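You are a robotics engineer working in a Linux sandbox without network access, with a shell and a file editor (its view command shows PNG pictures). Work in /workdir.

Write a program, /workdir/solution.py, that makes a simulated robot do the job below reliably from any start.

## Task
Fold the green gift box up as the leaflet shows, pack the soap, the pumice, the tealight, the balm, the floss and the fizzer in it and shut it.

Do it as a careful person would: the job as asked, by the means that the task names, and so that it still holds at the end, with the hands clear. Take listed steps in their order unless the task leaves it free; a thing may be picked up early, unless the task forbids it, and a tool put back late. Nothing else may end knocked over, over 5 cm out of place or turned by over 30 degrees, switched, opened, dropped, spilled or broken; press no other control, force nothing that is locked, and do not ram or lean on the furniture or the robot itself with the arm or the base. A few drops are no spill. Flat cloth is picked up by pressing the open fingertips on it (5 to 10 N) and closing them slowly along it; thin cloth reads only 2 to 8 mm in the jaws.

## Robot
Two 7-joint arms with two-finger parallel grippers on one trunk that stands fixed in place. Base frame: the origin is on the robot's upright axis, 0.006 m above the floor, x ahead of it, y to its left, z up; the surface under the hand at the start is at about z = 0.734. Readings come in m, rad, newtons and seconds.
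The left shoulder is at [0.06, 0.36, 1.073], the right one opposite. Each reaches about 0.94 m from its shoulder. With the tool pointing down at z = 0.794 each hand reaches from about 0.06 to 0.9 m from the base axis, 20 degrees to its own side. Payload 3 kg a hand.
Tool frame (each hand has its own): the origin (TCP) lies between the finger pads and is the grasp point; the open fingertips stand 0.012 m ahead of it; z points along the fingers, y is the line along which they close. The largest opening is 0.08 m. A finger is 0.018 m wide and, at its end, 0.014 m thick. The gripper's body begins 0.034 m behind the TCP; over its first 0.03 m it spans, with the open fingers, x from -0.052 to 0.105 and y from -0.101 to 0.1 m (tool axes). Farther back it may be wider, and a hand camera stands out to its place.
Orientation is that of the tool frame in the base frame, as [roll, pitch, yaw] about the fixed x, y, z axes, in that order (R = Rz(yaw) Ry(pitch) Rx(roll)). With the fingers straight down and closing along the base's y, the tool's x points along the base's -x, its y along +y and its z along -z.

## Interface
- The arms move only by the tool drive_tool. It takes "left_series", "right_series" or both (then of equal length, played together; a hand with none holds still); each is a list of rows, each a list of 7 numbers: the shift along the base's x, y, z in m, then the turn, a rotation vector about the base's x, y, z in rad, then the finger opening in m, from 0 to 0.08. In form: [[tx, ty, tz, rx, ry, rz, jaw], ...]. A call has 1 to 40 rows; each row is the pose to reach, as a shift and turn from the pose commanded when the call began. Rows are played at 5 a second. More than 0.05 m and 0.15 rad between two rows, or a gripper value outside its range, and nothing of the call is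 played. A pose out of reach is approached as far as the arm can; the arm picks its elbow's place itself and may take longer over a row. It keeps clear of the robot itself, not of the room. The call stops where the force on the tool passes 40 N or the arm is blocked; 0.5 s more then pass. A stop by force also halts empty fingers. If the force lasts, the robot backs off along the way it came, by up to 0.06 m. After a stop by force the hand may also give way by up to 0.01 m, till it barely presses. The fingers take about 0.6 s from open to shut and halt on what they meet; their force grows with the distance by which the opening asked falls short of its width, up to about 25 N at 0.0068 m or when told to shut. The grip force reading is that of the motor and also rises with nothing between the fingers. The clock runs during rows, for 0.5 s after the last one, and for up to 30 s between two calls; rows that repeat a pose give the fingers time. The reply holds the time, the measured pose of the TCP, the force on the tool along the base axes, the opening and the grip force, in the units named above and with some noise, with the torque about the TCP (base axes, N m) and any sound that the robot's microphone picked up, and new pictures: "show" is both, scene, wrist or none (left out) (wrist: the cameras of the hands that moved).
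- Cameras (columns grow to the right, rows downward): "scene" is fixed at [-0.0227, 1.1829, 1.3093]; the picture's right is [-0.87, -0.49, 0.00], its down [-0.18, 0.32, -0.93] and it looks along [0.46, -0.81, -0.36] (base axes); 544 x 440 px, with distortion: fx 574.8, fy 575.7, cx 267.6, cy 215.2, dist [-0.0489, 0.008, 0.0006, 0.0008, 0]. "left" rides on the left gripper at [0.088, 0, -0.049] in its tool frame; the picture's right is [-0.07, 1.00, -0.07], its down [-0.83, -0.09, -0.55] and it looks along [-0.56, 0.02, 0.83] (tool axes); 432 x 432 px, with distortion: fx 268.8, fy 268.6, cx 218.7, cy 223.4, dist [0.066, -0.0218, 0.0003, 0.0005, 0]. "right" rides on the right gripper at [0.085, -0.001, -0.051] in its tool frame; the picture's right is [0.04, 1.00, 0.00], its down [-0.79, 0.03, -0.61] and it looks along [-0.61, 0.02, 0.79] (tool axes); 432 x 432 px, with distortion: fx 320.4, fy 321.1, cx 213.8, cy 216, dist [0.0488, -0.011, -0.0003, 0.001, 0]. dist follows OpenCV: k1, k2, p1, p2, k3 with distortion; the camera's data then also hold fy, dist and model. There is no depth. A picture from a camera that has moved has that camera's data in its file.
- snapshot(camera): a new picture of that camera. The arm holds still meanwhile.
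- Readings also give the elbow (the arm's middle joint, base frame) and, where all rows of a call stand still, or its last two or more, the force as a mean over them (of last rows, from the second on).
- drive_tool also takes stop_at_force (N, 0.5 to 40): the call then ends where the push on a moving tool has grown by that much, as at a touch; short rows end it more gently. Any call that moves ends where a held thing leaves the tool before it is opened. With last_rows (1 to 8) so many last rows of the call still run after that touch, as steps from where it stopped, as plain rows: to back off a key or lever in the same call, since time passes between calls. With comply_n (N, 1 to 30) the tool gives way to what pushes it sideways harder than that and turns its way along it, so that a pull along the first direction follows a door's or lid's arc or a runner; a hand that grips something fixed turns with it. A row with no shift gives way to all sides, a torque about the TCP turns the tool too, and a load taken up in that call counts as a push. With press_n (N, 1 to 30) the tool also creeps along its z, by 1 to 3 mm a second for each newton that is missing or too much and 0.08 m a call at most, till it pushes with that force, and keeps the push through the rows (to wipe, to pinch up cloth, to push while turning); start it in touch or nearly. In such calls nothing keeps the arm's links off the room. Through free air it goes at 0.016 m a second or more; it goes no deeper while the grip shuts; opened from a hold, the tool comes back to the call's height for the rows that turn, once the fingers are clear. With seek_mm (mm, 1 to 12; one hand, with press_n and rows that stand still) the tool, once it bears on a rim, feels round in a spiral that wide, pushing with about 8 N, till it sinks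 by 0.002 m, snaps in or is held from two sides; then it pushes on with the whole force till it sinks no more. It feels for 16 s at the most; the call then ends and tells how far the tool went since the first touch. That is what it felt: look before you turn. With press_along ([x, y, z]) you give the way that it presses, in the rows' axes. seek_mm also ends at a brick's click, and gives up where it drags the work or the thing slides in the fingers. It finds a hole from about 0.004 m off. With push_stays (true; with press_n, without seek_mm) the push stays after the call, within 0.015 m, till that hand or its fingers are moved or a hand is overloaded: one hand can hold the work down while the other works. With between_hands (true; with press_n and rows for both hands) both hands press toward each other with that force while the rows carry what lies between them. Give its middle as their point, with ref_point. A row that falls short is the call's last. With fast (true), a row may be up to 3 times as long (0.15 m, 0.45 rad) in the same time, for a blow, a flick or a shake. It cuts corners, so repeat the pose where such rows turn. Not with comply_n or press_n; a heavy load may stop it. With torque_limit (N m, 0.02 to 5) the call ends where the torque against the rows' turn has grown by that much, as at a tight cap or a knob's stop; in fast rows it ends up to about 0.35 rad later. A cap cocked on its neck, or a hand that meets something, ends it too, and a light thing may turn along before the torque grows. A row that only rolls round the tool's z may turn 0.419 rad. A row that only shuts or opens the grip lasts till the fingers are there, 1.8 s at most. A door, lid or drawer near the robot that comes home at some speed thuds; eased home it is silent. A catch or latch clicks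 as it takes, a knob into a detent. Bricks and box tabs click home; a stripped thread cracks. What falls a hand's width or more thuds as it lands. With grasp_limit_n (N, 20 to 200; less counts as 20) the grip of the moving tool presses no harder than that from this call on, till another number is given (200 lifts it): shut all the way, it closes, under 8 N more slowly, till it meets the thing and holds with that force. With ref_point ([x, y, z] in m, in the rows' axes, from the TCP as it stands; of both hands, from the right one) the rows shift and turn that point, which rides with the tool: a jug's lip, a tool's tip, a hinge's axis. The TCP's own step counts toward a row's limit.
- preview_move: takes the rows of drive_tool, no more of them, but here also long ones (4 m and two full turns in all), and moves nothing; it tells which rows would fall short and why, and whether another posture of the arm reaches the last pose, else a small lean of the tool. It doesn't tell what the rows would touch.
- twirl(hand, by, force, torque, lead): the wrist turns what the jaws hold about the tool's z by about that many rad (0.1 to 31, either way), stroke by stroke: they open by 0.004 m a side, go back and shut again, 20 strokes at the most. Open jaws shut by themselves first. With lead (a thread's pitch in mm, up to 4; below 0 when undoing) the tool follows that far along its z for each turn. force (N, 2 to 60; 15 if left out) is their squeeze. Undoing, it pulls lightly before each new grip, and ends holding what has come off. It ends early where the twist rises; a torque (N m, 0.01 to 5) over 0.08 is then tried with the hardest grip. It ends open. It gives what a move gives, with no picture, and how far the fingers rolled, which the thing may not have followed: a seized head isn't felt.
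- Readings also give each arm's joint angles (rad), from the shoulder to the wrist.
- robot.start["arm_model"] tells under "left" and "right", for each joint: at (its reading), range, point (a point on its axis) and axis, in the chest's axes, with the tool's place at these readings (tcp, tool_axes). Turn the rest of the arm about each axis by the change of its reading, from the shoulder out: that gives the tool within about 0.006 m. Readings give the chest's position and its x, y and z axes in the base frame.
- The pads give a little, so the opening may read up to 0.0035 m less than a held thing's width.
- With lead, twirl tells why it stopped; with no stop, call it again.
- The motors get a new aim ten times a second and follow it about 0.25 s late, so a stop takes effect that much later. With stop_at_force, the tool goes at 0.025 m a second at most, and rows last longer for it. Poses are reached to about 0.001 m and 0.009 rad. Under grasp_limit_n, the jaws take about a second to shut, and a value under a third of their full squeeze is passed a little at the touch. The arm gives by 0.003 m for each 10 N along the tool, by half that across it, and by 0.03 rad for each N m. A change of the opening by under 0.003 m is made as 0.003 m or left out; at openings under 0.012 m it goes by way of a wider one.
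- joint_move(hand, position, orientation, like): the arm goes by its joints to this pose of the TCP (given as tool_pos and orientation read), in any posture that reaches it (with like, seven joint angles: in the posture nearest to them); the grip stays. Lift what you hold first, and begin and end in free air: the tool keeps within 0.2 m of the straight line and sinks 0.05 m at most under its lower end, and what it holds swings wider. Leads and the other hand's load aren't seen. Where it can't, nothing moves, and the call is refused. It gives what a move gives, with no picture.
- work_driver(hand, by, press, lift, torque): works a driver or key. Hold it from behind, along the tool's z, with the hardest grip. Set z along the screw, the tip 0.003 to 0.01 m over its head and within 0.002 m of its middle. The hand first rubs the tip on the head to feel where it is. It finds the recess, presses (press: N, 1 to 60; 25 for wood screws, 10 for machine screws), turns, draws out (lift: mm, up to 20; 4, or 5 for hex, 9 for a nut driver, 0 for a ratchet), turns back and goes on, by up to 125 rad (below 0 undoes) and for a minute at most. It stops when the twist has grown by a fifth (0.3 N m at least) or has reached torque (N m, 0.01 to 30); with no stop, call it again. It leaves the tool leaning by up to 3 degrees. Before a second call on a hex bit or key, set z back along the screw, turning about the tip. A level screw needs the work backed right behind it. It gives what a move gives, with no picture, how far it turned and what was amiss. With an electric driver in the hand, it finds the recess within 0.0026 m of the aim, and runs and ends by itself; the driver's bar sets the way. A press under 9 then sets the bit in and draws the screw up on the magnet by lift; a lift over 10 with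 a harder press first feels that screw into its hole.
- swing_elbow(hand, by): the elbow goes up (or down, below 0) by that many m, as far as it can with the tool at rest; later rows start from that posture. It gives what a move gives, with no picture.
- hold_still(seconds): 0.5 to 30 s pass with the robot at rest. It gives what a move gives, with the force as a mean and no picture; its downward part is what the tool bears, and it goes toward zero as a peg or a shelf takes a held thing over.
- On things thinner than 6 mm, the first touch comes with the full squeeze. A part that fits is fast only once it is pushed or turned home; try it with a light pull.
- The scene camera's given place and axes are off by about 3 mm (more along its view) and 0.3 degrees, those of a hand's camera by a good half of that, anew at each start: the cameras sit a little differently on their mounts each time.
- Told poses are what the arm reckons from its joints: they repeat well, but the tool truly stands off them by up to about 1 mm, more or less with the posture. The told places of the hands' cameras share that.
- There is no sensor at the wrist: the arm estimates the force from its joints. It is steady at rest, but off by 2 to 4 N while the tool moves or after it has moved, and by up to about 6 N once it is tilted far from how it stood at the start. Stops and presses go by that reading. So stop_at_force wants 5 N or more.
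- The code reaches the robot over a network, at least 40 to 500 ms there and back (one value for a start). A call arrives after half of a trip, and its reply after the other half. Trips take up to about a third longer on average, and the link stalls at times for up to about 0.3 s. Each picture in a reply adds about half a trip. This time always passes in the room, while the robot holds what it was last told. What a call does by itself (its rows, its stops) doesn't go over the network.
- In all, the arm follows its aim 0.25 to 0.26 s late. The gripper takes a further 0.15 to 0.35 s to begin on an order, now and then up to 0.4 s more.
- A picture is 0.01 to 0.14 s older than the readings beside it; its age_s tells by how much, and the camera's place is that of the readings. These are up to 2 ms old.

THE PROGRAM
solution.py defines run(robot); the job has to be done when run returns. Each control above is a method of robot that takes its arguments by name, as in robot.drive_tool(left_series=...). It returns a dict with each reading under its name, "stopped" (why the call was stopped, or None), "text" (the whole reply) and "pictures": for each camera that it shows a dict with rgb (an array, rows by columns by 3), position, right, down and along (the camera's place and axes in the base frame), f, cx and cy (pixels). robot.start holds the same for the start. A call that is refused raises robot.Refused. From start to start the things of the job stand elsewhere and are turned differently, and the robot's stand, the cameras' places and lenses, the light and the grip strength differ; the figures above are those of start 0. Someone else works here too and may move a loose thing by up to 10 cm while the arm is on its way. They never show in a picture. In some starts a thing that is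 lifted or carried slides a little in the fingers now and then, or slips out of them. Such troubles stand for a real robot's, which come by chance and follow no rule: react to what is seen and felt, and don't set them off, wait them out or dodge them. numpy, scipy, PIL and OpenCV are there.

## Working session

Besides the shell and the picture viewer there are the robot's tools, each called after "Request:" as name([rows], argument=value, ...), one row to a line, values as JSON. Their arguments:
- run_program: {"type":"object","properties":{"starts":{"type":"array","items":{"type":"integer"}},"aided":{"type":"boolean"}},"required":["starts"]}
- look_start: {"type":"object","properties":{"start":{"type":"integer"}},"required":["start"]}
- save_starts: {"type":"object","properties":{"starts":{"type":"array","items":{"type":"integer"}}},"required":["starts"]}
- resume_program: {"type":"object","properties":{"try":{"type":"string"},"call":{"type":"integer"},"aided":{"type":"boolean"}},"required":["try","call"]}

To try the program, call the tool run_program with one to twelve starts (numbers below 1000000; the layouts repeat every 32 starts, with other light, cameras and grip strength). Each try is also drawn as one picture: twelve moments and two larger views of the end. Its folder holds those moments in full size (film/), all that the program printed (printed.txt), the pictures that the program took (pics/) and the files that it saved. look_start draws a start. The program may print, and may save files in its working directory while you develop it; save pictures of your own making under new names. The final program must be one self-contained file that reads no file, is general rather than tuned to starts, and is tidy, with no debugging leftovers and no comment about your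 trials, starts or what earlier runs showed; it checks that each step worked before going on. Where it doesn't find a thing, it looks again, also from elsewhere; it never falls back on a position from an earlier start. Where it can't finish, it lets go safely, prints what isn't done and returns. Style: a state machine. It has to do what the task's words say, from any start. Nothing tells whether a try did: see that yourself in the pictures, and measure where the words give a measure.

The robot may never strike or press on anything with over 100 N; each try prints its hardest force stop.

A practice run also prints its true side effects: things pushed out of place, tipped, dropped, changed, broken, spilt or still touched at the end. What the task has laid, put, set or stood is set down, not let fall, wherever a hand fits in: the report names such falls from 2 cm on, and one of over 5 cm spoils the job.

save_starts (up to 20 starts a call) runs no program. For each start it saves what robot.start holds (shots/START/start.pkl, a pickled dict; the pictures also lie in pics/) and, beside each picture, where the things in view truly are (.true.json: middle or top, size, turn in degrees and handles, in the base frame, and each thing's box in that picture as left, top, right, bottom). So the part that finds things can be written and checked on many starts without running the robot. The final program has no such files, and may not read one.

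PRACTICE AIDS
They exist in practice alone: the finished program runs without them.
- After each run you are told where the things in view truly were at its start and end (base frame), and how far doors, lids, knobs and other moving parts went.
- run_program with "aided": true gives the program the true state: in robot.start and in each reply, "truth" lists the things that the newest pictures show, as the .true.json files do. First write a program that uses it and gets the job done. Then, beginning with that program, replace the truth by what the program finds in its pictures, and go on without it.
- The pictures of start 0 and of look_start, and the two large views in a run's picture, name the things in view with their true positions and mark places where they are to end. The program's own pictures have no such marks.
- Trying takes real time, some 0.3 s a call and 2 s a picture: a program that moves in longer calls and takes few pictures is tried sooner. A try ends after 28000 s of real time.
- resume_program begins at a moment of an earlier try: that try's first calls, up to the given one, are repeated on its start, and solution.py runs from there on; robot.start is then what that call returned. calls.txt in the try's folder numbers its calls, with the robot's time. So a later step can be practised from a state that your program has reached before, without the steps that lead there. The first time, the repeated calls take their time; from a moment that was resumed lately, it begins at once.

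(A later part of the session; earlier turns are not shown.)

View /tmp/m.png

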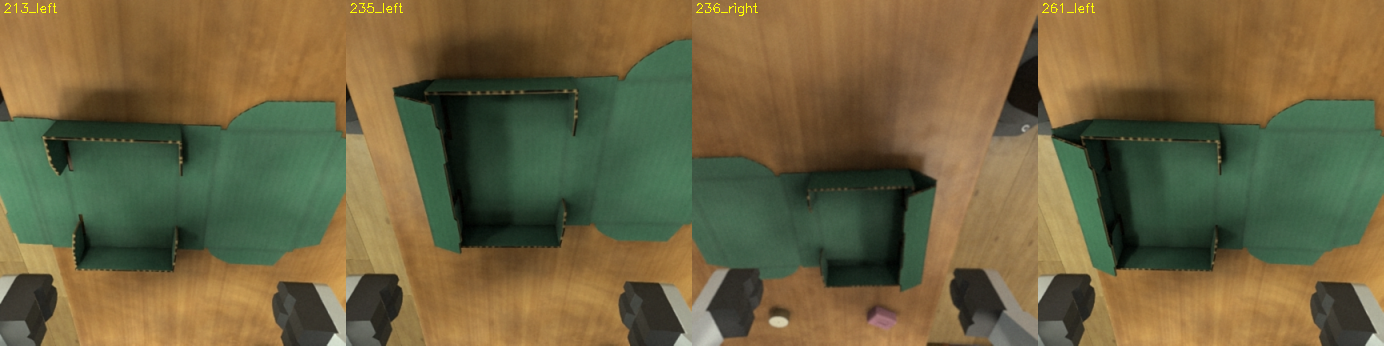

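Request:
run_program(starts=[2002,2005,2008,2011,2014,2017,2020,2023,2026,2029,2032,2035])

```text
start 2002: the program ran to its end; ended at 909 s after 404 calls; force stops 0; side effects: none; picture: runs/097_start2002/film.png
truly, at the start (base frame, m): green gift box middle [0.494, 0.023, 0.732], turned -120.0 degrees; soap middle [0.722, -0.252, 0.74], turned 49.0 degrees; green gift box inside top [0.496, 0.022, 0.733], turned -120.0 degrees; pumice middle [0.559, -0.266, 0.74], turned -149.0 degrees; tealight middle [0.726, 0.241, 0.738], turned 28.0 degrees; balm middle [0.44, -0.244, 0.739], turned -57.0 degrees; floss middle [0.564, 0.166, 0.739], turned -88.0 degrees; fizzer middle [0.505, 0.252, 0.739], turned -119.0 degrees; green gift box left front ear middle [0.475, 0.16, 0.732], turned to 0.0 degrees (shut 90.0, open 0.0); green gift box left side middle [0.549, 0.119, 0.732], turned to 0.0 degrees (shut 90.0, open 0.0); green gift box right lid wing middle [0.587, -0.146, 0.732], turned to 0.0 degrees (shut 90.0, open 0.0); green gift box right back ear middle [0.512, -0.114, 0.732], turned to 0.0 degrees (shut 90.0, open 0.0); green gift box left back ear middle [0.62, 0.078, 0.732], turned to 0.0 degrees (shut 90.0, open 0.0); green gift box right side middle [0.44, -0.073, 0.732], turned to 0.0 degrees (shut 90.0, open 0.0); green gift box front wall middle [0.422, 0.064, 0.732], turned to -0.0 degrees (shut 90.0, open 0.0); green gift box wall top middle [0.402, 0.075, 0.732], turned to -0.0 degrees (shut 90.0, open 0.0)
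truly, at the end (base frame, m): green gift box inside top [0.488, -0.003, 0.733], turned -90.0 degrees; green gift box right lid wing middle [0.491, -0.09, 0.757], turned to 87.6 degrees (shut 90.0, open 0.0); green gift box left lid wing middle [0.491, 0.085, 0.757], turned to 87.5 degrees (shut 90.0, open 0.0); green gift box right side middle [0.486, -0.094, 0.751], turned to 91.5 degrees (shut 90.0, open 0.0); green gift box left side middle [0.487, 0.088, 0.751], turned to 91.3 degrees (shut 90.0, open 0.0); green gift box lid middle [0.494, -0.003, 0.771], turned to 92.8 degrees (shut 90.0, open 0.0); green gift box back wall middle [0.552, -0.003, 0.751], turned to 86.5 degrees (shut 90.0, open 0.0); green gift box wall top middle [0.425, -0.003, 0.77], turned to 93.4 degrees (shut 90.0, open 0.0); green gift box lid flap middle [0.434, -0.003, 0.757], turned to 85.7 degrees (shut 90.0, open 0.0); green gift box inner wall middle [0.429, -0.003, 0.751], turned to 86.1 degrees (shut 90.0, open 0.0); green gift box front wall middle [0.422, -0.003, 0.751], turned to 89.2 degrees (shut 90.0, open 0.0); leaflet middle [0.944, 0.008, 0.863], turned -72.0 degrees
truly, parts that move: green gift box left front ear turns from 90 (shut) to 0 (open) degrees: 0 at the start, -66.1 to 164 on the way, 89.5 at the end; green gift box left side turns from 90 (shut) to 0 (open) degrees: 0 at the start, 0 to 156.5 on the way, 91.3 at the end; green gift box right lid wing turns from 90 (shut) to 0 (open) degrees: 0 at the start, -0.3 to 107.6 on the way, 87.6 at the end; green gift box right back ear turns from 90 (shut) to 0 (open) degrees: 0 at the start, -68.1 to 158 on the way, 89.3 at the end; green gift box left back ear turns from 90 (shut) to 0 (open) degrees: 0 at the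 start, -66 to 155.2 on the way, 89.3 at the end; green gift box right side turns from 90 (shut) to 0 (open) degrees: 0 at the start, 0 to 157.1 on the way, 91.5 at the end; green gift box front wall turns from 90 (shut) to 0 (open) degrees: -0 at the start, -0 to 91.7 on the way, 89.2 at the end; green gift box wall top turns from 90 (shut) to 0 (open) degrees: -0 at the start, -0 to 98.6 on the way, 93.4 at the end
pack: the tealight is no longer under the hand
The box is folded, packed and shut.

start 2005: the program ran to its end; ended at 1317 s after 677 calls; force stops 0; side effects: none; picture: runs/097_start2005/film.png
truly, at the start (base frame, m): green gift box middle [0.526, -0.164, 0.751], turned -81.0 degrees; soap middle [0.53, -0.385, 0.758], turned 132.0 degrees; green gift box inside top [0.528, -0.164, 0.752], turned -81.0 degrees; pumice middle [0.463, 0.245, 0.758], turned -70.0 degrees; tealight middle [0.496, -0.503, 0.757], turned 96.0 degrees; balm middle [0.429, 0.079, 0.759], turned -94.0 degrees; floss middle [0.457, -0.359, 0.758], turned -163.0 degrees; fizzer middle [0.507, 0.047, 0.759], turned -127.0 degrees; green gift box right front ear middle [0.461, -0.287, 0.751], turned to 0.0 degrees (shut 90.0, open 0.0); green gift box right side middle [0.544, -0.273, 0.751], turned to 0.0 degrees (shut 90.0, open 0.0); green gift box right back ear middle [0.626, -0.259, 0.751], turned to 0.0 degrees (shut 90.0, open 0.0); green gift box left lid wing middle [0.672, -0.038, 0.751], turned to 0.0 degrees (shut 90.0, open 0.0); green gift box left back ear middle [0.59, -0.042, 0.751], turned to 0.0 degrees (shut 90.0, open 0.0); green gift box front wall middle [0.444, -0.177, 0.751], turned to -0.0 degrees (shut 90.0, open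 0.0); green gift box wall top middle [0.422, -0.181, 0.751], turned to -0.0 degrees (shut 90.0, open 0.0); green gift box inner wall middle [0.4, -0.185, 0.751], turned to 0.0 degrees (shut 90.0, open 0.0)
truly, at the end (base frame, m): green gift box middle [0.537, -0.019, 0.751], turned 123.0 degrees; soap middle [0.559, -0.011, 0.761], turned -149.0 degrees; green gift box inside top [0.535, -0.02, 0.752], turned 123.0 degrees; pumice middle [0.482, -0.006, 0.761], turned -58.0 degrees; tealight middle [0.379, -0.143, 0.768], turned -173.0 degrees; balm middle [0.405, 0.326, 0.759], turned -94.0 degrees; floss middle [0.457, -0.359, 0.758], turned -163.0 degrees; fizzer middle [0.6, 0.325, 0.759], turned -127.0 degrees; green gift box left lid wing middle [0.469, -0.176, 0.814], turned to 56.7 degrees (shut 90.0, open 0.0); green gift box lid flap middle [0.372, -0.126, 0.849], turned to 56.7 degrees (shut 90.0, open 0.0); green gift box lid middle [0.414, -0.099, 0.803], turned to -0.5 degrees (shut 90.0, open 0.0); green gift box right side middle [0.487, 0.057, 0.77], turned to 90.7 degrees (shut 90.0, open 0.0); green gift box left back ear middle [0.522, -0.111, 0.769], turned to 86.3 degrees (shut 90.0, open 0.0); green gift box right back ear middle [0.447, 0.005, 0.769], turned to 87.1 degrees (shut 90.0, open 0.0); green gift box wall top middle [0.588, 0.014, 0.789], turned to 80.0 degrees (shut 90.0, open 0.0); green gift box right lid wing middle [0.366, -0.017, 0.814], turned to 55.9 degrees (shut 90.0, open 0.0)
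truly, parts that move: green gift box right front ear turns from 90 (shut) to 0 (open) degrees: 0 at the start, -66.4 to 159.9 on the way, 89.5 at the end; green gift box right side turns from 90 (shut) to 0 (open) degrees: 0 at the start, 0 to 156.6 on the way, 90.7 at the end; green gift box right back ear turns from 90 (shut) to 0 (open) degrees: 0 at the start, -66.4 to 155.5 on the way, 87.1 at the end; green gift box left lid wing turns from 90 (shut) to 0 (open) degrees: 0 at the start, -0.1 to 103.7 on the way, 56.7 at the end; green gift box left back ear turns from 90 (shut) to 0 (open) degrees: 0 at the start, -65.5 to 154.9 on the way, 86.3 at the end; green gift box front wall turns from 90 (shut) to 0 (open) degrees: -0 at the start, -0.1 to 91.6 on the way, 89.3 at the end; green gift box wall top turns from 90 (shut) to 0 (open) degrees: -0 at the start, -0 to 98.3 on the way, 80 at the end; green gift box inner wall turns from 90 (shut) to 0 (open) degrees: 0 at the start, 0 to 109.9 on the way, 98.7 at the end
pack: stopped in row 31 (right hand): the held thing left the tool; the commanded pose is now the measured one
pack: the box doesn't look as it should
pack: stopped in row 10 (left hand): the arm was blocked (hand on the other arm); the commanded pose is now the measured one
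pack: stopped in row 10 (left hand): the arm was blocked (hand on the other arm); the commanded pose is now the measured one
pack: stopped in row 10 (left hand): the arm was blocked (hand on the other arm); the commanded pose is now the measured one
pack: stopped in row 10 (left hand): the arm was blocked (hand on the other arm); the commanded pose is now the measured one
pack: stopped in row 10 (left hand): the arm was blocked (hand on the other arm); the commanded pose is now the measured one
pack: stopped in row 10 (left hand): the arm was blocked (hand on the other arm); the commanded pose is now the measured one
pack: stopped in row 10 (left hand): the arm was blocked (hand on the other arm); the commanded pose is now the measured one
pack: stopped in row 10 (left hand): the arm was blocked (hand on the other arm); the commanded pose is now the measured one
pack: stopped in row 10 (left hand): the arm was blocked (hand on the other arm); the commanded pose is now the measured one
Stopped: could not slide the box into place. Not done: pack the things, shut the box.

start 2008: the program ran to its end; ended at 1081 s after 514 calls; force stops 0; side effects: none; picture: runs/097_start2008/film.png
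truly, at the start (base frame, m): green gift box middle [0.602, 0.003, 0.747], turned -96.0 degrees; soap middle [0.562, 0.367, 0.754], turned -137.0 degrees; green gift box inside top [0.603, 0.003, 0.748], turned -96.0 degrees; pumice middle [0.491, -0.189, 0.756], turned 140.0 degrees; tealight middle [0.536, 0.239, 0.754], turned 140.0 degrees; balm middle [0.522, -0.31, 0.754], turned -125.0 degrees; floss middle [0.687, -0.172, 0.754], turned -48.0 degrees; fizzer middle [0.72, 0.34, 0.755], turned -84.0 degrees; green gift box right side middle [0.589, -0.107, 0.747], turned to 0.0 degrees (shut 90.0, open 0.0); green gift box left front ear middle [0.53, 0.122, 0.747], turned to 0.0 degrees (shut 90.0, open 0.0); green gift box right front ear middle [0.505, -0.097, 0.747], turned to 0.0 degrees (shut 90.0, open 0.0); green gift box right back ear middle [0.671, -0.116, 0.747], turned to 0.0 degrees (shut 90.0, open 0.0); green gift box left side middle [0.614, 0.113, 0.747], turned to 0.0 degrees (shut 90.0, open 0.0); green gift box right lid wing middle [0.753, -0.116, 0.747], turned to 0.0 degrees (shut 90.0, open 0.0); green gift box inner wall middle [0.475, 0.017, 0.747], turned to 0.0 degrees (shut 90.0, open 0.0); green gift box wall top middle [0.497, 0.015, 0.747], turned to -0.0 degrees (shut 90.0, open 0.0)
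truly, at the end (base frame, m): green gift box middle [0.538, -0.001, 0.747], turned -91.0 degrees; soap middle [0.52, 0.006, 0.757], turned 178.0 degrees; green gift box inside top [0.54, -0.001, 0.748], turned -91.0 degrees; pumice middle [0.529, 0.055, 0.759], turned -119.0 degrees; tealight middle [0.571, -0.051, 0.757], turned 140.0 degrees; balm middle [0.571, 0.041, 0.757], turned 178.0 degrees; floss middle [0.718, -0.277, 0.754], turned -48.0 degrees; fizzer middle [0.72, 0.34, 0.755], turned -84.0 degrees; green gift box right lid wing middle [0.679, -0.098, 0.81], turned to 56.4 degrees (shut 90.0, open 0.0); green gift box left lid wing middle [0.682, 0.092, 0.81], turned to 56.7 degrees (shut 90.0, open 0.0); green gift box left back ear middle [0.601, 0.068, 0.766], turned to 87.0 degrees (shut 90.0, open 0.0); green gift box right back ear middle [0.599, -0.072, 0.766], turned to 86.6 degrees (shut 90.0, open 0.0); green gift box left side middle [0.54, 0.09, 0.766], turned to 90.6 degrees (shut 90.0, open 0.0); green gift box right side middle [0.537, -0.092, 0.766], turned to 90.6 degrees (shut 90.0, open 0.0); green gift box lid flap middle [0.734, -0.004, 0.845], turned to 57.5 degrees (shut 90.0, open 0.0); green gift box lid middle [0.684, -0.003, 0.799], turned to -0.5 degrees (shut 90.0, open 0.0)
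truly, parts that move: green gift box right side turns from 90 (shut) to 0 (open) degrees: 0 at the start, 0 to 155.6 on the way, 90.6 at the end; green gift box left front ear turns from 90 (shut) to 0 (open) degrees: 0 at the start, -65.9 to 159.8 on the way, 89.5 at the end; green gift box right front ear turns from 90 (shut) to 0 (open) degrees: 0 at the start, -63.1 to 159 on the way, 89.5 at the end; green gift box right back ear turns from 90 (shut) to 0 (open) degrees: 0 at the start, -63 to 155.6 on the way, 86.6 at the end; green gift box left side turns from 90 (shut) to 0 (open) degrees: 0 at the start, 0 to 156.4 on the way, 90.6 at the end; green gift box right lid wing turns from 90 (shut) to 0 (open) degrees: 0 at the start, -0.2 to 103.3 on the way, 56.4 at the end; green gift box inner wall turns from 90 (shut) to 0 (open) degrees: 0 at the start, 0 to 110.3 on the way, 96.5 at the end; green gift box wall top turns from 90 (shut) to 0 (open) degrees: -0 at the start, -0 to 98.2 on the way, 82.3 at the end
Stopped: could not pack the floss. Not done: pack the things, shut the box.

start 2011: the program ran to its end; ended at 867 s after 362 calls; force stops 0; side effects: none; picture: runs/097_start2011/film.png
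truly, at the start (base frame, m): green gift box middle [0.569, 0.106, 0.743], turned -86.0 degrees; soap middle [0.697, 0.343, 0.75], turned -92.0 degrees; green gift box inside top [0.571, 0.106, 0.744], turned -86.0 degrees; pumice middle [0.55, -0.275, 0.751], turned 87.0 degrees; tealight middle [0.629, 0.334, 0.75], turned 158.0 degrees; balm middle [0.637, -0.231, 0.751], turned -108.0 degrees; floss middle [0.469, 0.378, 0.75], turned -27.0 degrees; fizzer middle [0.561, -0.112, 0.751], turned -25.0 degrees; green gift box right front ear middle [0.492, -0.01, 0.743], turned to 0.0 degrees (shut 90.0, open 0.0); green gift box right side middle [0.576, -0.005, 0.743], turned to 0.0 degrees (shut 90.0, open 0.0); green gift box left side middle [0.563, 0.216, 0.743], turned to 0.0 degrees (shut 90.0, open 0.0); green gift box left front ear middle [0.479, 0.211, 0.743], turned to 0.0 degrees (shut 90.0, open 0.0); green gift box left back ear middle [0.645, 0.221, 0.743], turned to 0.0 degrees (shut 90.0, open 0.0); green gift box right back ear middle [0.659, 0.001, 0.743], turned to 0.0 degrees (shut 90.0, open 0.0); green gift box front wall middle [0.486, 0.1, 0.743], turned to -0.0 degrees (shut 90.0, open 0.0); green gift box wall top middle [0.464, 0.099, 0.743], turned to -0.0 degrees (shut 90.0, open 0.0)
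truly, at the end (base frame, m): green gift box inside top [0.543, 0.01, 0.744], turned -82.0 degrees; green gift box right lid wing middle [0.558, -0.076, 0.768], turned to 87.5 degrees (shut 90.0, open 0.0); green gift box left lid wing middle [0.534, 0.097, 0.768], turned to 87.5 degrees (shut 90.0, open 0.0); green gift box right side middle [0.554, -0.08, 0.762], turned to 91.3 degrees (shut 90.0, open 0.0); green gift box left side middle [0.529, 0.1, 0.762], turned to 91.3 degrees (shut 90.0, open 0.0); green gift box lid middle [0.549, 0.011, 0.782], turned to 92.7 degrees (shut 90.0, open 0.0); green gift box back wall middle [0.606, 0.019, 0.762], turned to 86.5 degrees (shut 90.0, open 0.0); green gift box wall top middle [0.481, 0.001, 0.781], turned to 93.6 degrees (shut 90.0, open 0.0); green gift box lid flap middle [0.489, 0.003, 0.768], turned to 86.2 degrees (shut 90.0, open 0.0); green gift box inner wall middle [0.485, 0.002, 0.762], turned to 85.3 degrees (shut 90.0, open 0.0); green gift box front wall middle [0.478, 0.001, 0.762], turned to 89.2 degrees (shut 90.0, open 0.0); leaflet middle [0.982, 0.092, 0.874], turned -84.0 degrees
truly, parts that move: green gift box right front ear turns from 90 (shut) to 0 (open) degrees: 0 at the start, -59.7 to 161.4 on the way, 89.5 at the end; green gift box right side turns from 90 (shut) to 0 (open) degrees: 0 at the start, 0 to 154.5 on the way, 91.3 at the end; green gift box left side turns from 90 (shut) to 0 (open) degrees: 0 at the start, 0 to 156.8 on the way, 91.3 at the end; green gift box left front ear turns from 90 (shut) to 0 (open) degrees: 0 at the start, -67 to 158.6 on the way, 89.5 at the end; green gift box left back ear turns from 90 (shut) to 0 (open) degrees: 0 at the start, -66.9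 to 155.4 on the way, 89.3 at the end; green gift box right back ear turns from 90 (shut) to 0 (open) degrees: 0 at the start, -59.7 to 154.4 on the way, 89.3 at the end; green gift box front wall turns from 90 (shut) to 0 (open) degrees: -0 at the start, -0.1 to 91.6 on the way, 89.2 at the end; green gift box wall top turns from 90 (shut) to 0 (open) degrees: -0 at the start, -0 to 98.5 on the way, 93.6 at the end
The box is folded, packed and shut.

start 2014: the program ran to its end; ended at 841 s after 415 calls; force stops 0; side effects: none; picture: runs/097_start2014/film.png
truly, at the start (base frame, m): green gift box middle [0.666, 0.097, 0.745], turned -173.0 degrees; soap middle [0.71, 0.418, 0.753], turned 74.0 degrees; green gift box inside top [0.666, 0.095, 0.747], turned -173.0 degrees; pumice middle [0.636, 0.398, 0.754], turned 129.0 degrees; tealight middle [0.558, 0.283, 0.752], turned 169.0 degrees; balm middle [0.847, -0.201, 0.753], turned 175.0 degrees; floss middle [0.592, -0.197, 0.753], turned 11.0 degrees; fizzer middle [0.847, 0.031, 0.752], turned 46.0 degrees; green gift box right lid wing middle [0.585, -0.078, 0.745], turned to 0.0 degrees (shut 90.0, open 0.0); green gift box lid flap middle [0.694, -0.137, 0.745], turned to 0.0 degrees (shut 90.0, open 0.0); green gift box lid middle [0.685, -0.064, 0.745], turned to -0.0 degrees (shut 90.0, open 0.0); green gift box right front ear middle [0.547, 0.167, 0.745], turned to 0.0 degrees (shut 90.0, open 0.0); green gift box right back ear middle [0.566, 0.002, 0.745], turned to 0.0 degrees (shut 90.0, open 0.0); green gift box back wall middle [0.676, 0.014, 0.745], turned to -0.0 degrees (shut 90.0, open 0.0); green gift box inner wall middle [0.651, 0.223, 0.745], turned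 to 0.0 degrees (shut 90.0, open 0.0); green gift box left lid wing middle [0.786, -0.054, 0.745], turned to 0.0 degrees (shut 90.0, open 0.0)
truly, at the end (base frame, m): green gift box middle [0.581, 0.011, 0.745], turned -84.0 degrees; green gift box inside top [0.582, 0.012, 0.747], turned -84.0 degrees; green gift box left lid wing middle [0.576, 0.099, 0.77], turned to 87.3 degrees (shut 90.0, open 0.0); green gift box right lid wing middle [0.595, -0.075, 0.77], turned to 87.3 degrees (shut 90.0, open 0.0); green gift box left side middle [0.571, 0.102, 0.764], turned to 90.7 degrees (shut 90.0, open 0.0); green gift box right side middle [0.591, -0.079, 0.764], turned to 90.7 degrees (shut 90.0, open 0.0); green gift box lid middle [0.588, 0.012, 0.784], turned to 92.6 degrees (shut 90.0, open 0.0); green gift box back wall middle [0.646, 0.019, 0.764], turned to 86.5 degrees (shut 90.0, open 0.0); green gift box wall top middle [0.52, 0.005, 0.783], turned to 91.6 degrees (shut 90.0, open 0.0); green gift box lid flap middle [0.528, 0.006, 0.77], turned to 86.3 degrees (shut 90.0, open 0.0); green gift box inner wall middle [0.524, 0.005, 0.764], turned to 87.3 degrees (shut 90.0, open 0.0); green gift box front wall middle [0.517, 0.004, 0.764], turned to 89.2 degrees (shut 90.0, open 0.0)
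truly, parts that move: green gift box right lid wing turns from 90 (shut) to 0 (open) degrees: 0 at the start, -0.4 to 106.8 on the way, 87.3 at the end; green gift box lid flap turns from 90 (shut) to 0 (open) degrees: 0 at the start, -13.4 to 103.9 on the way, 86.3 at the end; green gift box lid turns from 90 (shut) to 0 (open) degrees: -0 at the start, -0 to 92.6 on the way, 92.6 at the end; green gift box right front ear turns from 90 (shut) to 0 (open) degrees: 0 at the start, -59.2 to 159.2 on the way, 89.5 at the end; green gift box right back ear turns from 90 (shut) to 0 (open) degrees: 0 at the start, -59.1 to 154.7 on the way, 89.3 at the end; green gift box back wall turns from 90 (shut) to 0 (open) degrees: -0 at the start, -0.2 to 90.7 on the way, 86.5 at the end; green gift box inner wall turns from 90 (shut) to 0 (open) degrees: 0 at the start, 0 to 104.9 on the way, 87.3 at the end; green gift box left lid wing turns from 90 (shut) to 0 (open) degrees: 0 at the start, -0.1 to 103.6 on the way, 87.3 at the end
pack: the tealight is no longer under the hand
The box is folded, packed and shut.

start 2017: the program ran to its end; ended at 833 s after 408 calls; force stops 0; side effects: none; picture: runs/097_start2017/film.png
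truly, at the start (base frame, m): green gift box middle [0.574, -0.001, 0.743], turned -83.0 degrees; soap middle [0.67, 0.163, 0.751], turned -133.0 degrees; green gift box inside top [0.576, 0.0, 0.744], turned -83.0 degrees; pumice middle [0.626, -0.322, 0.751], turned 113.0 degrees; tealight middle [0.621, -0.195, 0.749], turned 68.0 degrees; balm middle [0.742, -0.274, 0.75], turned 90.0 degrees; floss middle [0.504, 0.227, 0.749], turned 124.0 degrees; fizzer middle [0.616, 0.24, 0.751], turned 102.0 degrees; green gift box left back ear middle [0.642, 0.119, 0.743], turned to 0.0 degrees (shut 90.0, open 0.0); green gift box left side middle [0.561, 0.109, 0.743], turned to 0.0 degrees (shut 90.0, open 0.0); green gift box left lid wing middle [0.724, 0.12, 0.743], turned to 0.0 degrees (shut 90.0, open 0.0); green gift box right front ear middle [0.505, -0.121, 0.743], turned to 0.0 degrees (shut 90.0, open 0.0); green gift box left front ear middle [0.477, 0.098, 0.743], turned to 0.0 degrees (shut 90.0, open 0.0); green gift box right side middle [0.588, -0.11, 0.743], turned to 0.0 degrees (shut 90.0, open 0.0); green gift box back wall middle [0.657, 0.01, 0.743], turned to -0.0 degrees (shut 90.0, open 0.0); green gift box right back ear middle [0.67, -0.1, 0.743], turned to 0.0 degrees (shut 90.0, open 0.0)
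truly, at the end (base frame, m): green gift box inside top [0.579, 0.006, 0.744], turned -84.0 degrees; green gift box right lid wing middle [0.59, -0.081, 0.768], turned to 87.6 degrees (shut 90.0, open 0.0); green gift box left lid wing middle [0.573, 0.093, 0.768], turned to 87.5 degrees (shut 90.0, open 0.0); green gift box right side middle [0.586, -0.085, 0.762], turned to 91.7 degrees (shut 90.0, open 0.0); green gift box left side middle [0.568, 0.096, 0.762], turned to 91.3 degrees (shut 90.0, open 0.0); green gift box lid middle [0.584, 0.006, 0.782], turned to 92.5 degrees (shut 90.0, open 0.0); green gift box back wall middle [0.642, 0.012, 0.762], turned to 86.5 degrees (shut 90.0, open 0.0); green gift box wall top middle [0.516, 0.0, 0.781], turned to 92.0 degrees (shut 90.0, open 0.0); green gift box lid flap middle [0.525, 0.0, 0.768], turned to 86.4 degrees (shut 90.0, open 0.0); green gift box inner wall middle [0.52, 0.0, 0.762], turned to 86.9 degrees (shut 90.0, open 0.0); green gift box front wall middle [0.513, -0.001, 0.762], turned to 89.2 degrees (shut 90.0, open 0.0)
truly, parts that move: green gift box left back ear turns from 90 (shut) to 0 (open) degrees: 0 at the start, -64.5 to 153.2 on the way, 89.3 at the end; green gift box left side turns from 90 (shut) to 0 (open) degrees: 0 at the start, 0 to 156 on the way, 91.3 at the end; green gift box left lid wing turns from 90 (shut) to 0 (open) degrees: 0 at the start, -0.1 to 103.3 on the way, 87.5 at the end; green gift box right front ear turns from 90 (shut) to 0 (open) degrees: 0 at the start, -61.8 to 161.6 on the way, 89.5 at the end; green gift box left front ear turns from 90 (shut) to 0 (open) degrees: 0 at the start, -64.6 to 157.4 on the way, 89.5 at the end; green gift box right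 side turns from 90 (shut) to 0 (open) degrees: 0 at the start, 0 to 155.2 on the way, 91.7 at the end; green gift box back wall turns from 90 (shut) to 0 (open) degrees: -0 at the start, -0 to 90.7 on the way, 86.5 at the end; green gift box right back ear turns from 90 (shut) to 0 (open) degrees: 0 at the start, -61.8 to 156 on the way, 89.3 at the end
raise_sides: the tealight is not in the grip as it should be
The box is folded, packed and shut.

start 2020: the program ran to its end; ended at 957 s after 406 calls; force stops 0; side effects: none; picture: runs/097_start2020/film.png
truly, at the start (base frame, m): green gift box middle [0.625, 0.028, 0.743], turned -60.0 degrees; soap middle [0.451, 0.105, 0.75], turned -160.0 degrees; green gift box inside top [0.627, 0.029, 0.744], turned -60.0 degrees; pumice middle [0.692, -0.254, 0.751], turned 142.0 degrees; tealight middle [0.51, -0.228, 0.749], turned -138.0 degrees; balm middle [0.478, 0.297, 0.75], turned -163.0 degrees; floss middle [0.564, -0.318, 0.75], turned -3.0 degrees; fizzer middle [0.596, 0.224, 0.75], turned -63.0 degrees; green gift box right front ear middle [0.607, -0.109, 0.743], turned to 0.0 degrees (shut 90.0, open 0.0); green gift box inner wall middle [0.514, -0.035, 0.743], turned to 0.0 degrees (shut 90.0, open 0.0); green gift box wall top middle [0.534, -0.024, 0.743], turned to -0.0 degrees (shut 90.0, open 0.0); green gift box right side middle [0.68, -0.068, 0.743], turned to 0.0 degrees (shut 90.0, open 0.0); green gift box front wall middle [0.553, -0.013, 0.743], turned to -0.0 degrees (shut 90.0, open 0.0); green gift box left side middle [0.57, 0.124, 0.743], turned to 0.0 degrees (shut 90.0, open 0.0); green gift box left front ear middle [0.497, 0.082, 0.743], turned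 to 0.0 degrees (shut 90.0, open 0.0); green gift box right back ear middle [0.752, -0.027, 0.743], turned to 0.0 degrees (shut 90.0, open 0.0)
truly, at the end (base frame, m): green gift box middle [0.522, 0.009, 0.743], turned -82.0 degrees; green gift box inside top [0.524, 0.009, 0.744], turned -82.0 degrees; green gift box right lid wing middle [0.539, -0.077, 0.768], turned to 87.6 degrees (shut 90.0, open 0.0); green gift box left lid wing middle [0.514, 0.096, 0.768], turned to 87.5 degrees (shut 90.0, open 0.0); green gift box right side middle [0.535, -0.081, 0.762], turned to 91.6 degrees (shut 90.0, open 0.0); green gift box left side middle [0.509, 0.099, 0.762], turned to 91.5 degrees (shut 90.0, open 0.0); green gift box lid middle [0.529, 0.01, 0.782], turned to 92.7 degrees (shut 90.0, open 0.0); green gift box back wall middle [0.586, 0.018, 0.762], turned to 86.5 degrees (shut 90.0, open 0.0); green gift box wall top middle [0.461, 0.0, 0.781], turned to 94.9 degrees (shut 90.0, open 0.0); green gift box lid flap middle [0.47, 0.001, 0.768], turned to 86.2 degrees (shut 90.0, open 0.0); green gift box inner wall middle [0.465, 0.001, 0.762], turned to 84.0 degrees (shut 90.0, open 0.0); green gift box front wall middle [0.458, 0.0, 0.762], turned to 89.2 degrees (shut 90.0, open 0.0); leaflet middle [1.002, 0.022, 0.874], turned -95.0 degrees
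truly, parts that move: green gift box right front ear turns from 90 (shut) to 0 (open) degrees: 0 at the start, -59 to 163.7 on the way, 89.5 at the end; green gift box inner wall turns from 90 (shut) to 0 (open) degrees: 0 at the start, 0 to 101.4 on the way, 84 at the end; green gift box wall top turns from 90 (shut) to 0 (open) degrees: -0 at the start, -0 to 98.4 on the way, 94.9 at the end; green gift box right side turns from 90 (shut) to 0 (open) degrees: 0 at the start, 0 to 154.3 on the way, 91.6 at the end; green gift box front wall turns from 90 (shut) to 0 (open) degrees: -0 at the start, -0 to 91.7 on the way, 89.2 at the end; green gift box left side turns from 90 (shut) to 0 (open) degrees: 0 at the start, 0 to 156.5 on the way, 91.5 at the end; green gift box left front ear turns from 90 (shut) to 0 (open) degrees: 0 at the start, -66.1 to 164.1 on the way, 89.5 at the end; green gift box right back ear turns from 90 (shut) to 0 (open) degrees: 0 at the start, -59 to 160.8 on the way, 89.3 at the end
pack: stopped in row 17 (right hand): the held thing left the tool; the commanded pose is now the measured one
The box is folded, packed and shut.

start 2023: the program ran to its end; ended at 955 s after 464 calls; force stops 0; side effects: none; picture: runs/097_start2023/film.png
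truly, at the start (base frame, m): green gift box middle [0.568, 0.012, 0.743], turned -111.0 degrees; soap middle [0.749, 0.186, 0.751], turned 145.0 degrees; green gift box inside top [0.57, 0.011, 0.745], turned -111.0 degrees; pumice middle [0.395, 0.244, 0.751], turned 177.0 degrees; tealight middle [0.528, -0.158, 0.75], turned 146.0 degrees; balm middle [0.608, -0.187, 0.751], turned -88.0 degrees; floss middle [0.455, -0.206, 0.75], turned -57.0 degrees; fizzer middle [0.449, 0.308, 0.752], turned 121.0 degrees; green gift box left front ear middle [0.528, 0.145, 0.743], turned to 0.0 degrees (shut 90.0, open 0.0); green gift box left side middle [0.607, 0.116, 0.743], turned to 0.0 degrees (shut 90.0, open 0.0); green gift box wall top middle [0.469, 0.049, 0.743], turned to -0.0 degrees (shut 90.0, open 0.0); green gift box front wall middle [0.49, 0.041, 0.743], turned to -0.0 degrees (shut 90.0, open 0.0); green gift box inner wall middle [0.449, 0.057, 0.743], turned to 0.0 degrees (shut 90.0, open 0.0); green gift box left back ear middle [0.684, 0.086, 0.743], turned to 0.0 degrees (shut 90.0, open 0.0); green gift box right lid wing middle [0.686, -0.14, 0.743], turned to 0.0 degrees (shut 90.0, open 0.0); green gift box right back ear middle [0.606, -0.12, 0.743], turned to 0.0 degrees (shut 90.0, open 0.0)
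truly, at the end (base frame, m): green gift box middle [0.471, 0.019, 0.743], turned -86.0 degrees; green gift box inside top [0.473, 0.019, 0.745], turned -86.0 degrees; green gift box left lid wing middle [0.469, 0.107, 0.768], turned to 87.4 degrees (shut 90.0, open 0.0); green gift box right lid wing middle [0.482, -0.068, 0.768], turned to 87.4 degrees (shut 90.0, open 0.0); green gift box left side middle [0.465, 0.11, 0.763], turned to 91.0 degrees (shut 90.0, open 0.0); green gift box right side middle [0.478, -0.072, 0.763], turned to 91.1 degrees (shut 90.0, open 0.0); green gift box lid middle [0.478, 0.019, 0.782], turned to 92.7 degrees (shut 90.0, open 0.0); green gift box back wall middle [0.536, 0.024, 0.763], turned to 86.5 degrees (shut 90.0, open 0.0); green gift box wall top middle [0.41, 0.014, 0.781], turned to 92.3 degrees (shut 90.0, open 0.0); green gift box lid flap middle [0.419, 0.015, 0.768], turned to 86.1 degrees (shut 90.0, open 0.0); green gift box inner wall middle [0.414, 0.015, 0.763], turned to 86.8 degrees (shut 90.0, open 0.0); green gift box front wall middle [0.407, 0.014, 0.763], turned to 89.2 degrees (shut 90.0, open 0.0)
truly, parts that move: green gift box left front ear turns from 90 (shut) to 0 (open) degrees: 0 at the start, -65.7 to 160.4 on the way, 89.5 at the end; green gift box left side turns from 90 (shut) to 0 (open) degrees: 0 at the start, 0 to 156.4 on the way, 91 at the end; green gift box wall top turns from 90 (shut) to 0 (open) degrees: -0 at the start, -0 to 98.3 on the way, 92.3 at the end; green gift box front wall turns from 90 (shut) to 0 (open) degrees: -0 at the start, -0.1 to 91.4 on the way, 89.2 at the end; green gift box inner wall turns from 90 (shut) to 0 (open) degrees: 0 at the start, 0 to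 109.7 on the way, 86.8 at the end; green gift box left back ear turns from 90 (shut) to 0 (open) degrees: 0 at the start, -65.6 to 155.6 on the way, 89.3 at the end; green gift box right lid wing turns from 90 (shut) to 0 (open) degrees: 0 at the start, -0.6 to 103.3 on the way, 87.4 at the end; green gift box right back ear turns from 90 (shut) to 0 (open) degrees: 0 at the start, -63.3 to 154.9 on the way, 89.3 at the end
pack: stopped in row 12 (left hand): the held thing left the tool; the commanded pose is now the measured one
The box is folded, packed and shut.

start 2026: the program ran to its end; ended at 847 s after 431 calls; force stops 0; side effects: none; picture: runs/097_start2026/film.png
truly, at the start (base frame, m): green gift box middle [0.567, -0.193, 0.733], turned -52.0 degrees; soap middle [0.657, 0.117, 0.74], turned -72.0 degrees; green gift box inside top [0.568, -0.192, 0.734], turned -52.0 degrees; pumice middle [0.557, -0.563, 0.741], turned -51.0 degrees; tealight middle [0.502, -0.403, 0.739], turned 83.0 degrees; balm middle [0.556, 0.187, 0.741], turned 161.0 degrees; floss middle [0.548, 0.062, 0.74], turned 121.0 degrees; fizzer middle [0.638, -0.414, 0.741], turned 123.0 degrees; green gift box right front ear middle [0.568, -0.332, 0.733], turned to 0.0 degrees (shut 90.0, open 0.0); green gift box inner wall middle [0.466, -0.271, 0.733], turned to 0.0 degrees (shut 90.0, open 0.0); green gift box wall top middle [0.483, -0.258, 0.733], turned to -0.0 degrees (shut 90.0, open 0.0); green gift box left back ear middle [0.565, -0.056, 0.733], turned to 0.0 degrees (shut 90.0, open 0.0); green gift box front wall middle [0.501, -0.244, 0.733], turned to -0.0 degrees (shut 90.0, open 0.0); green gift box right side middle [0.634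, -0.281, 0.733], turned to 0.0 degrees (shut 90.0, open 0.0); green gift box left side middle [0.499, -0.106, 0.733], turned to 0.0 degrees (shut 90.0, open 0.0); green gift box left lid wing middle [0.635, -0.013, 0.733], turned to 0.0 degrees (shut 90.0, open 0.0)
truly, at the end (base frame, m): green gift box inside top [0.529, -0.006, 0.734], turned -92.0 degrees; green gift box left lid wing middle [0.535, 0.081, 0.758], turned to 87.6 degrees (shut 90.0, open 0.0); green gift box right lid wing middle [0.528, -0.094, 0.758], turned to 87.5 degrees (shut 90.0, open 0.0); green gift box left side middle [0.531, 0.085, 0.752], turned to 91.7 degrees (shut 90.0, open 0.0); green gift box right side middle [0.523, -0.097, 0.752], turned to 91.5 degrees (shut 90.0, open 0.0); green gift box lid middle [0.534, -0.006, 0.772], turned to 92.7 degrees (shut 90.0, open 0.0); green gift box back wall middle [0.592, -0.009, 0.752], turned to 86.5 degrees (shut 90.0, open 0.0); green gift box wall top middle [0.466, -0.004, 0.771], turned to 94.7 degrees (shut 90.0, open 0.0); green gift box lid flap middle [0.474, -0.004, 0.758], turned to 86.2 degrees (shut 90.0, open 0.0); green gift box inner wall middle [0.47, -0.004, 0.752], turned to 84.2 degrees (shut 90.0, open 0.0); green gift box front wall middle [0.463, -0.003, 0.752], turned to 89.2 degrees (shut 90.0, open 0.0); leaflet middle [0.962, -0.242, 0.864], turned -94.0 degrees
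truly, parts that move: green gift box right front ear turns from 90 (shut) to 0 (open) degrees: 0 at the start, -62.6 to 162.8 on the way, 89.5 at the end; green gift box inner wall turns from 90 (shut) to 0 (open) degrees: 0 at the start, 0 to 108.8 on the way, 84.2 at the end; green gift box wall top turns from 90 (shut) to 0 (open) degrees: -0 at the start, -0 to 98.3 on the way, 94.7 at the end; green gift box left back ear turns from 90 (shut) to 0 (open) degrees: 0 at the start, -65.1 to 156.4 on the way, 89.3 at the end; green gift box front wall turns from 90 (shut) to 0 (open) degrees: -0 at the start, -0 to 91.7 on the way, 89.2 at the end; green gift box right side turns from 90 (shut) to 0 (open) degrees: 0 at the start, 0 to 155.4 on the way, 91.5 at the end; green gift box left side turns from 90 (shut) to 0 (open) degrees: 0 at the start, 0 to 156.2 on the way, 91.7 at the end; green gift box left lid wing turns from 90 (shut) to 0 (open) degrees: 0 at the start, 0 to 106.9 on the way, 87.6 at the end
raise_sides: the floss is no longer under the hand
The box is folded, packed and shut.

start 2029: the program ran to its end; ended at 899 s after 391 calls; force stops 0; side effects: none; picture: runs/097_start2029/film.png
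truly, at the start (base frame, m): green gift box middle [0.533, -0.126, 0.747], turned -80.0 degrees; soap middle [0.725, -0.306, 0.755], turned -114.0 degrees; green gift box inside top [0.534, -0.126, 0.748], turned -80.0 degrees; pumice middle [0.543, -0.299, 0.754], turned 10.0 degrees; tealight middle [0.62, 0.235, 0.753], turned 91.0 degrees; balm middle [0.585, 0.107, 0.755], turned -56.0 degrees; floss middle [0.64, -0.297, 0.754], turned -60.0 degrees; fizzer middle [0.437, 0.213, 0.755], turned 12.0 degrees; green gift box right front ear middle [0.468, -0.249, 0.747], turned to 0.0 degrees (shut 90.0, open 0.0); green gift box right side middle [0.551, -0.236, 0.747], turned to 0.0 degrees (shut 90.0, open 0.0); green gift box left lid wing middle [0.677, 0.0, 0.747], turned to 0.0 degrees (shut 90.0, open 0.0); green gift box left back ear middle [0.595, -0.004, 0.747], turned to 0.0 degrees (shut 90.0, open 0.0); green gift box right back ear middle [0.632, -0.221, 0.747], turned to 0.0 degrees (shut 90.0, open 0.0); green gift box front wall middle [0.451, -0.14, 0.747], turned to -0.0 degrees (shut 90.0, open 0.0); green gift box wall top middle [0.428, -0.144, 0.747], turned to -0.0 degrees (shut 90.0, open 0.0); green gift box inner wall middle [0.407, -0.148, 0.747], turned to -0.0 degrees (shut 90.0, open 0.0)
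truly, at the end (base frame, m): green gift box middle [0.498, 0.002, 0.747], turned -90.0 degrees; green gift box inside top [0.5, 0.002, 0.748], turned -90.0 degrees; green gift box left lid wing middle [0.503, 0.09, 0.772], turned to 87.3 degrees (shut 90.0, open 0.0); green gift box right lid wing middle [0.503, -0.086, 0.772], turned to 87.3 degrees (shut 90.0, open 0.0); green gift box left side middle [0.498, 0.093, 0.766], turned to 90.7 degrees (shut 90.0, open 0.0); green gift box right side middle [0.499, -0.089, 0.766], turned to 90.8 degrees (shut 90.0, open 0.0); green gift box lid middle [0.506, 0.002, 0.786], turned to 92.8 degrees (shut 90.0, open 0.0); green gift box back wall middle [0.564, 0.002, 0.766], turned to 86.5 degrees (shut 90.0, open 0.0); green gift box wall top middle [0.437, 0.002, 0.785], turned to 95.0 degrees (shut 90.0, open 0.0); green gift box lid flap middle [0.446, 0.002, 0.772], turned to 86.1 degrees (shut 90.0, open 0.0); green gift box inner wall middle [0.441, 0.002, 0.766], turned to 83.9 degrees (shut 90.0, open 0.0); green gift box front wall middle [0.434, 0.002, 0.766], turned to 89.2 degrees (shut 90.0, open 0.0); leaflet middle [0.933, -0.1, 0.878], turned -81.0 degrees
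truly, parts that move: green gift box right front ear turns from 90 (shut) to 0 (open) degrees: 0 at the start, -60.5 to 159.8 on the way, 89.5 at the end; green gift box right side turns from 90 (shut) to 0 (open) degrees: 0 at the start, 0 to 154.8 on the way, 90.8 at the end; green gift box left lid wing turns from 90 (shut) to 0 (open) degrees: 0 at the start, 0 to 104 on the way, 87.3 at the end; green gift box left back ear turns from 90 (shut) to 0 (open) degrees: 0 at the start, -68.3 to 158.8 on the way, 89.3 at the end; green gift box right back ear turns from 90 (shut) to 0 (open) degrees: 0 at the start, -60.5 to 153.5 on the way, 89.3 at the end; green gift box front wall turns from 90 (shut) to 0 (open) degrees: -0 at the start, -0 to 91.6 on the way, 89.2 at the end; green gift box wall top turns from 90 (shut) to 0 (open) degrees: -0 at the start, -0 to 98.2 on the way, 95 at the end; green gift box inner wall turns from 90 (shut) to 0 (open) degrees: -0 at the start, -0 to 110.1 on the way, 83.9 at the end
The box is folded, packed and shut.

start 2032: the program ran to its end; ended at 884 s after 438 calls; force stops 0; side effects: none; picture: runs/097_start2032/film.png
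truly, at the start (base frame, m): green gift box middle [0.604, -0.101, 0.733], turned -95.0 degrees; soap middle [0.529, 0.118, 0.741], turned -40.0 degrees; green gift box inside top [0.606, -0.101, 0.735], turned -95.0 degrees; pumice middle [0.63, 0.13, 0.741], turned 143.0 degrees; tealight middle [0.516, 0.259, 0.739], turned -149.0 degrees; balm middle [0.512, -0.301, 0.741], turned 144.0 degrees; floss middle [0.535, -0.394, 0.74], turned -70.0 degrees; fizzer middle [0.713, -0.391, 0.741], turned -1.0 degrees; green gift box right side middle [0.594, -0.211, 0.733], turned to 0.0 degrees (shut 90.0, open 0.0); green gift box right front ear middle [0.51, -0.203, 0.733], turned to 0.0 degrees (shut 90.0, open 0.0); green gift box right back ear middle [0.676, -0.218, 0.733], turned to 0.0 degrees (shut 90.0, open 0.0); green gift box right lid wing middle [0.758, -0.216, 0.733], turned to 0.0 degrees (shut 90.0, open 0.0); green gift box front wall middle [0.522, -0.093, 0.733], turned to -0.0 degrees (shut 90.0, open 0.0); green gift box back wall middle [0.687, -0.108, 0.733], turned to -0.0 degrees (shut 90.0, open 0.0); green gift box left side middle [0.615, 0.009, 0.733], turned to 0.0 degrees (shut 90.0, open 0.0); green gift box wall top middle [0.499, -0.091, 0.733], turned to -0.0 degrees (shut 90.0, open 0.0)
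truly, at the end (base frame, m): green gift box inside top [0.551, 0.004, 0.735], turned -89.0 degrees; green gift box right lid wing middle [0.556, -0.084, 0.758], turned to 87.6 degrees (shut 90.0, open 0.0); green gift box left lid wing middle [0.551, 0.091, 0.758], turned to 87.6 degrees (shut 90.0, open 0.0); green gift box right side middle [0.551, -0.087, 0.752], turned to 91.7 degrees (shut 90.0, open 0.0); green gift box left side middle [0.547, 0.095, 0.752], turned to 91.5 degrees (shut 90.0, open 0.0); green gift box lid middle [0.556, 0.004, 0.772], turned to 92.4 degrees (shut 90.0, open 0.0); green gift box back wall middle [0.614, 0.005, 0.752], turned to 86.5 degrees (shut 90.0, open 0.0); green gift box wall top middle [0.488, 0.002, 0.771], turned to 93.4 degrees (shut 90.0, open 0.0); green gift box lid flap middle [0.496, 0.002, 0.759], turned to 86.4 degrees (shut 90.0, open 0.0); green gift box inner wall middle [0.492, 0.002, 0.752], turned to 85.5 degrees (shut 90.0, open 0.0); green gift box front wall middle [0.485, 0.002, 0.752], turned to 89.2 degrees (shut 90.0, open 0.0)
truly, parts that move: green gift box right side turns from 90 (shut) to 0 (open) degrees: 0 at the start, 0 to 155.2 on the way, 91.7 at the end; green gift box right front ear turns from 90 (shut) to 0 (open) degrees: 0 at the start, -61.9 to 161.7 on the way, 89.5 at the end; green gift box right back ear turns from 90 (shut) to 0 (open) degrees: 0 at the start, -61.9 to 158.7 on the way, 89.3 at the end; green gift box right lid wing turns from 90 (shut) to 0 (open) degrees: 0 at the start, 0 to 108.5 on the way, 87.6 at the end; green gift box front wall turns from 90 (shut) to 0 (open) degrees: -0 at the start, -0 to 91.7 on the way, 89.2 at the end; green gift box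 back wall turns from 90 (shut) to 0 (open) degrees: -0 at the start, -0.1 to 90.7 on the way, 86.5 at the end; green gift box left side turns from 90 (shut) to 0 (open) degrees: 0 at the start, 0 to 156.6 on the way, 91.5 at the end; green gift box wall top turns from 90 (shut) to 0 (open) degrees: -0 at the start, -0 to 98.7 on the way, 93.4 at the end
raise_sides: the soap is not in the grip as it should be
pack: stopped in row 12 (right hand): the held thing left the tool; the commanded pose is now the measured one
The box is folded, packed and shut.

start 2035: the program ran to its end; ended at 904 s after 436 calls; force stops 0; side effects: none; picture: runs/097_start2035/film.png
truly, at the start (base frame, m): green gift box middle [0.565, -0.031, 0.734], turned -100.0 degrees; soap middle [0.672, -0.333, 0.742], turned 102.0 degrees; green gift box inside top [0.567, -0.032, 0.736], turned -100.0 degrees; pumice middle [0.579, -0.227, 0.742], turned 72.0 degrees; tealight middle [0.66, 0.302, 0.741], turned -25.0 degrees; balm middle [0.728, 0.171, 0.741], turned -53.0 degrees; floss middle [0.481, -0.212, 0.741], turned 156.0 degrees; fizzer middle [0.659, 0.139, 0.743], turned 39.0 degrees; green gift box right side middle [0.545, -0.14, 0.734], turned to 0.0 degrees (shut 90.0, open 0.0); green gift box right back ear middle [0.627, -0.155, 0.734], turned to 0.0 degrees (shut 90.0, open 0.0); green gift box right front ear middle [0.463, -0.125, 0.734], turned to 0.0 degrees (shut 90.0, open 0.0); green gift box right lid wing middle [0.708, -0.16, 0.734], turned to 0.0 degrees (shut 90.0, open 0.0); green gift box back wall middle [0.647, -0.046, 0.734], turned to -0.0 degrees (shut 90.0, open 0.0); green gift box front wall middle [0.484, -0.016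, 0.734], turned to -0.0 degrees (shut 90.0, open 0.0); green gift box left side middle [0.586, 0.078, 0.734], turned to 0.0 degrees (shut 90.0, open 0.0); green gift box left back ear middle [0.667, 0.062, 0.734], turned to 0.0 degrees (shut 90.0, open 0.0)
truly, at the end (base frame, m): green gift box inside top [0.548, 0.003, 0.736], turned -91.0 degrees; green gift box left lid wing middle [0.553, 0.091, 0.76], turned to 87.5 degrees (shut 90.0, open 0.0); green gift box right lid wing middle [0.549, -0.084, 0.76], turned to 87.5 degrees (shut 90.0, open 0.0); green gift box left side middle [0.548, 0.095, 0.754], turned to 91.4 degrees (shut 90.0, open 0.0); green gift box right side middle [0.544, -0.087, 0.754], turned to 91.5 degrees (shut 90.0, open 0.0); green gift box lid middle [0.554, 0.003, 0.773], turned to 92.5 degrees (shut 90.0, open 0.0); green gift box back wall middle [0.612, 0.002, 0.754], turned to 86.5 degrees (shut 90.0, open 0.0); green gift box wall top middle [0.485, 0.005, 0.772], turned to 92.9 degrees (shut 90.0, open 0.0); green gift box lid flap middle [0.494, 0.005, 0.76], turned to 86.4 degrees (shut 90.0, open 0.0); green gift box inner wall middle [0.489, 0.005, 0.754], turned to 86.1 degrees (shut 90.0, open 0.0); green gift box front wall middle [0.482, 0.005, 0.754], turned to 89.2 degrees (shut 90.0, open 0.0); leaflet middle [1.018, -0.06, 0.866], turned -102.0 degrees
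truly, parts that move: green gift box right side turns from 90 (shut) to 0 (open) degrees: 0 at the start, 0 to 156.9 on the way, 91.5 at the end; green gift box right back ear turns from 90 (shut) to 0 (open) degrees: 0 at the start, -67.3 to 156.7 on the way, 89.3 at the end; green gift box right front ear turns from 90 (shut) to 0 (open) degrees: 0 at the start, -67.3 to 158.4 on the way, 89.5 at the end; green gift box right lid wing turns from 90 (shut) to 0 (open) degrees: 0 at the start, -0.3 to 103 on the way, 87.5 at the end; green gift box back wall turns from 90 (shut) to 0 (open) degrees: -0 at the start, -0.1 to 90.7 on the way, 86.5 at the end; green gift box front wall turns from 90 (shut) to 0 (open) degrees: -0 at the start, -0.1 to 91.6 on the way, 89.2 at the end; green gift box left side turns from 90 (shut) to 0 (open) degrees: 0 at the start, 0 to 154.3 on the way, 91.4 at the end; green gift box left back ear turns from 90 (shut) to 0 (open) degrees: 0 at the start, -58.8 to 153.9 on the way, 89.3 at the end
pack: stopped in row 5 (right hand): the held thing left the tool; the commanded pose is now the measured one
pack: the tealight is no longer under the hand
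The box is folded, packed and shut.
```

```bash
cd /workdir; for s in 2005 2008; do ls runs/097_start$s/pics/*.png | sed 's/.*\///;s/.png//;s/_left/l/;s/_right/r/' | awk '$1+0>255' | tr '\n' ' '; echo; done; ls runs/097_start2005/film
```

```text
256l 257r 268l 269r 288l 289r 305l 306r 319l 320r 322l 323r 330r 332r 341l 342r 350l 352l 361l 362r 370r 373r 383l 384r 393r 395r 397l 399l 401l 410l 411r 419r 421r 423l 424r 433r 435r 441l 442r 451r 453r 459l 460r 473l 474r 480r 482r 488l 489r 498r 500r 502r 504r 510l 511r 524l 525r 531r 533r 535r 549l 550r 552l 553r 555l 556r 560l 561r 563l 564r 566l 567r 569l 570r 572l 573r 575l 576r 578l 579r 585l 586r 588l 589r 591l 592r 597l 598r 600l 601r 603l 604r 606l 607r 609l 610r 612l 613r 615l 616r 627l 628r 630l 631r 640l 641r 643l 644r 653l 654r 656l 657r 665l 666r 668l 669r 677l 678r 680l 681r 691l 692r 694l 695r 703l 704r 706l 707r 716l 717r 719l 720r 728l 729r 731l 732r 
266l 267r 280l 281r 284l 285r 291l 293l 302l 303r 312r 314r 322l 323r 332l 334l 343l 344r 352r 354r 363l 364r 372r 374r 383l 384r 392r 395r 403l 404r 412r 415r 424l 425r 433r 436r 444l 445r 453r 455r 464l 465r 473r 475r 484l 485r 493r 495r 504l 505r 513r 515r 523l 524r 533r 535r 543l 544r 552r 555r 563l 564r 
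00_0s.png
01_43s.png
02_94s.png
03_135s.png
04_197s.png
05_328s.png
06_458s.png
07_704s.png
08_822s.png
09_960s.png
10_1185s.png
11_1317s.png
```

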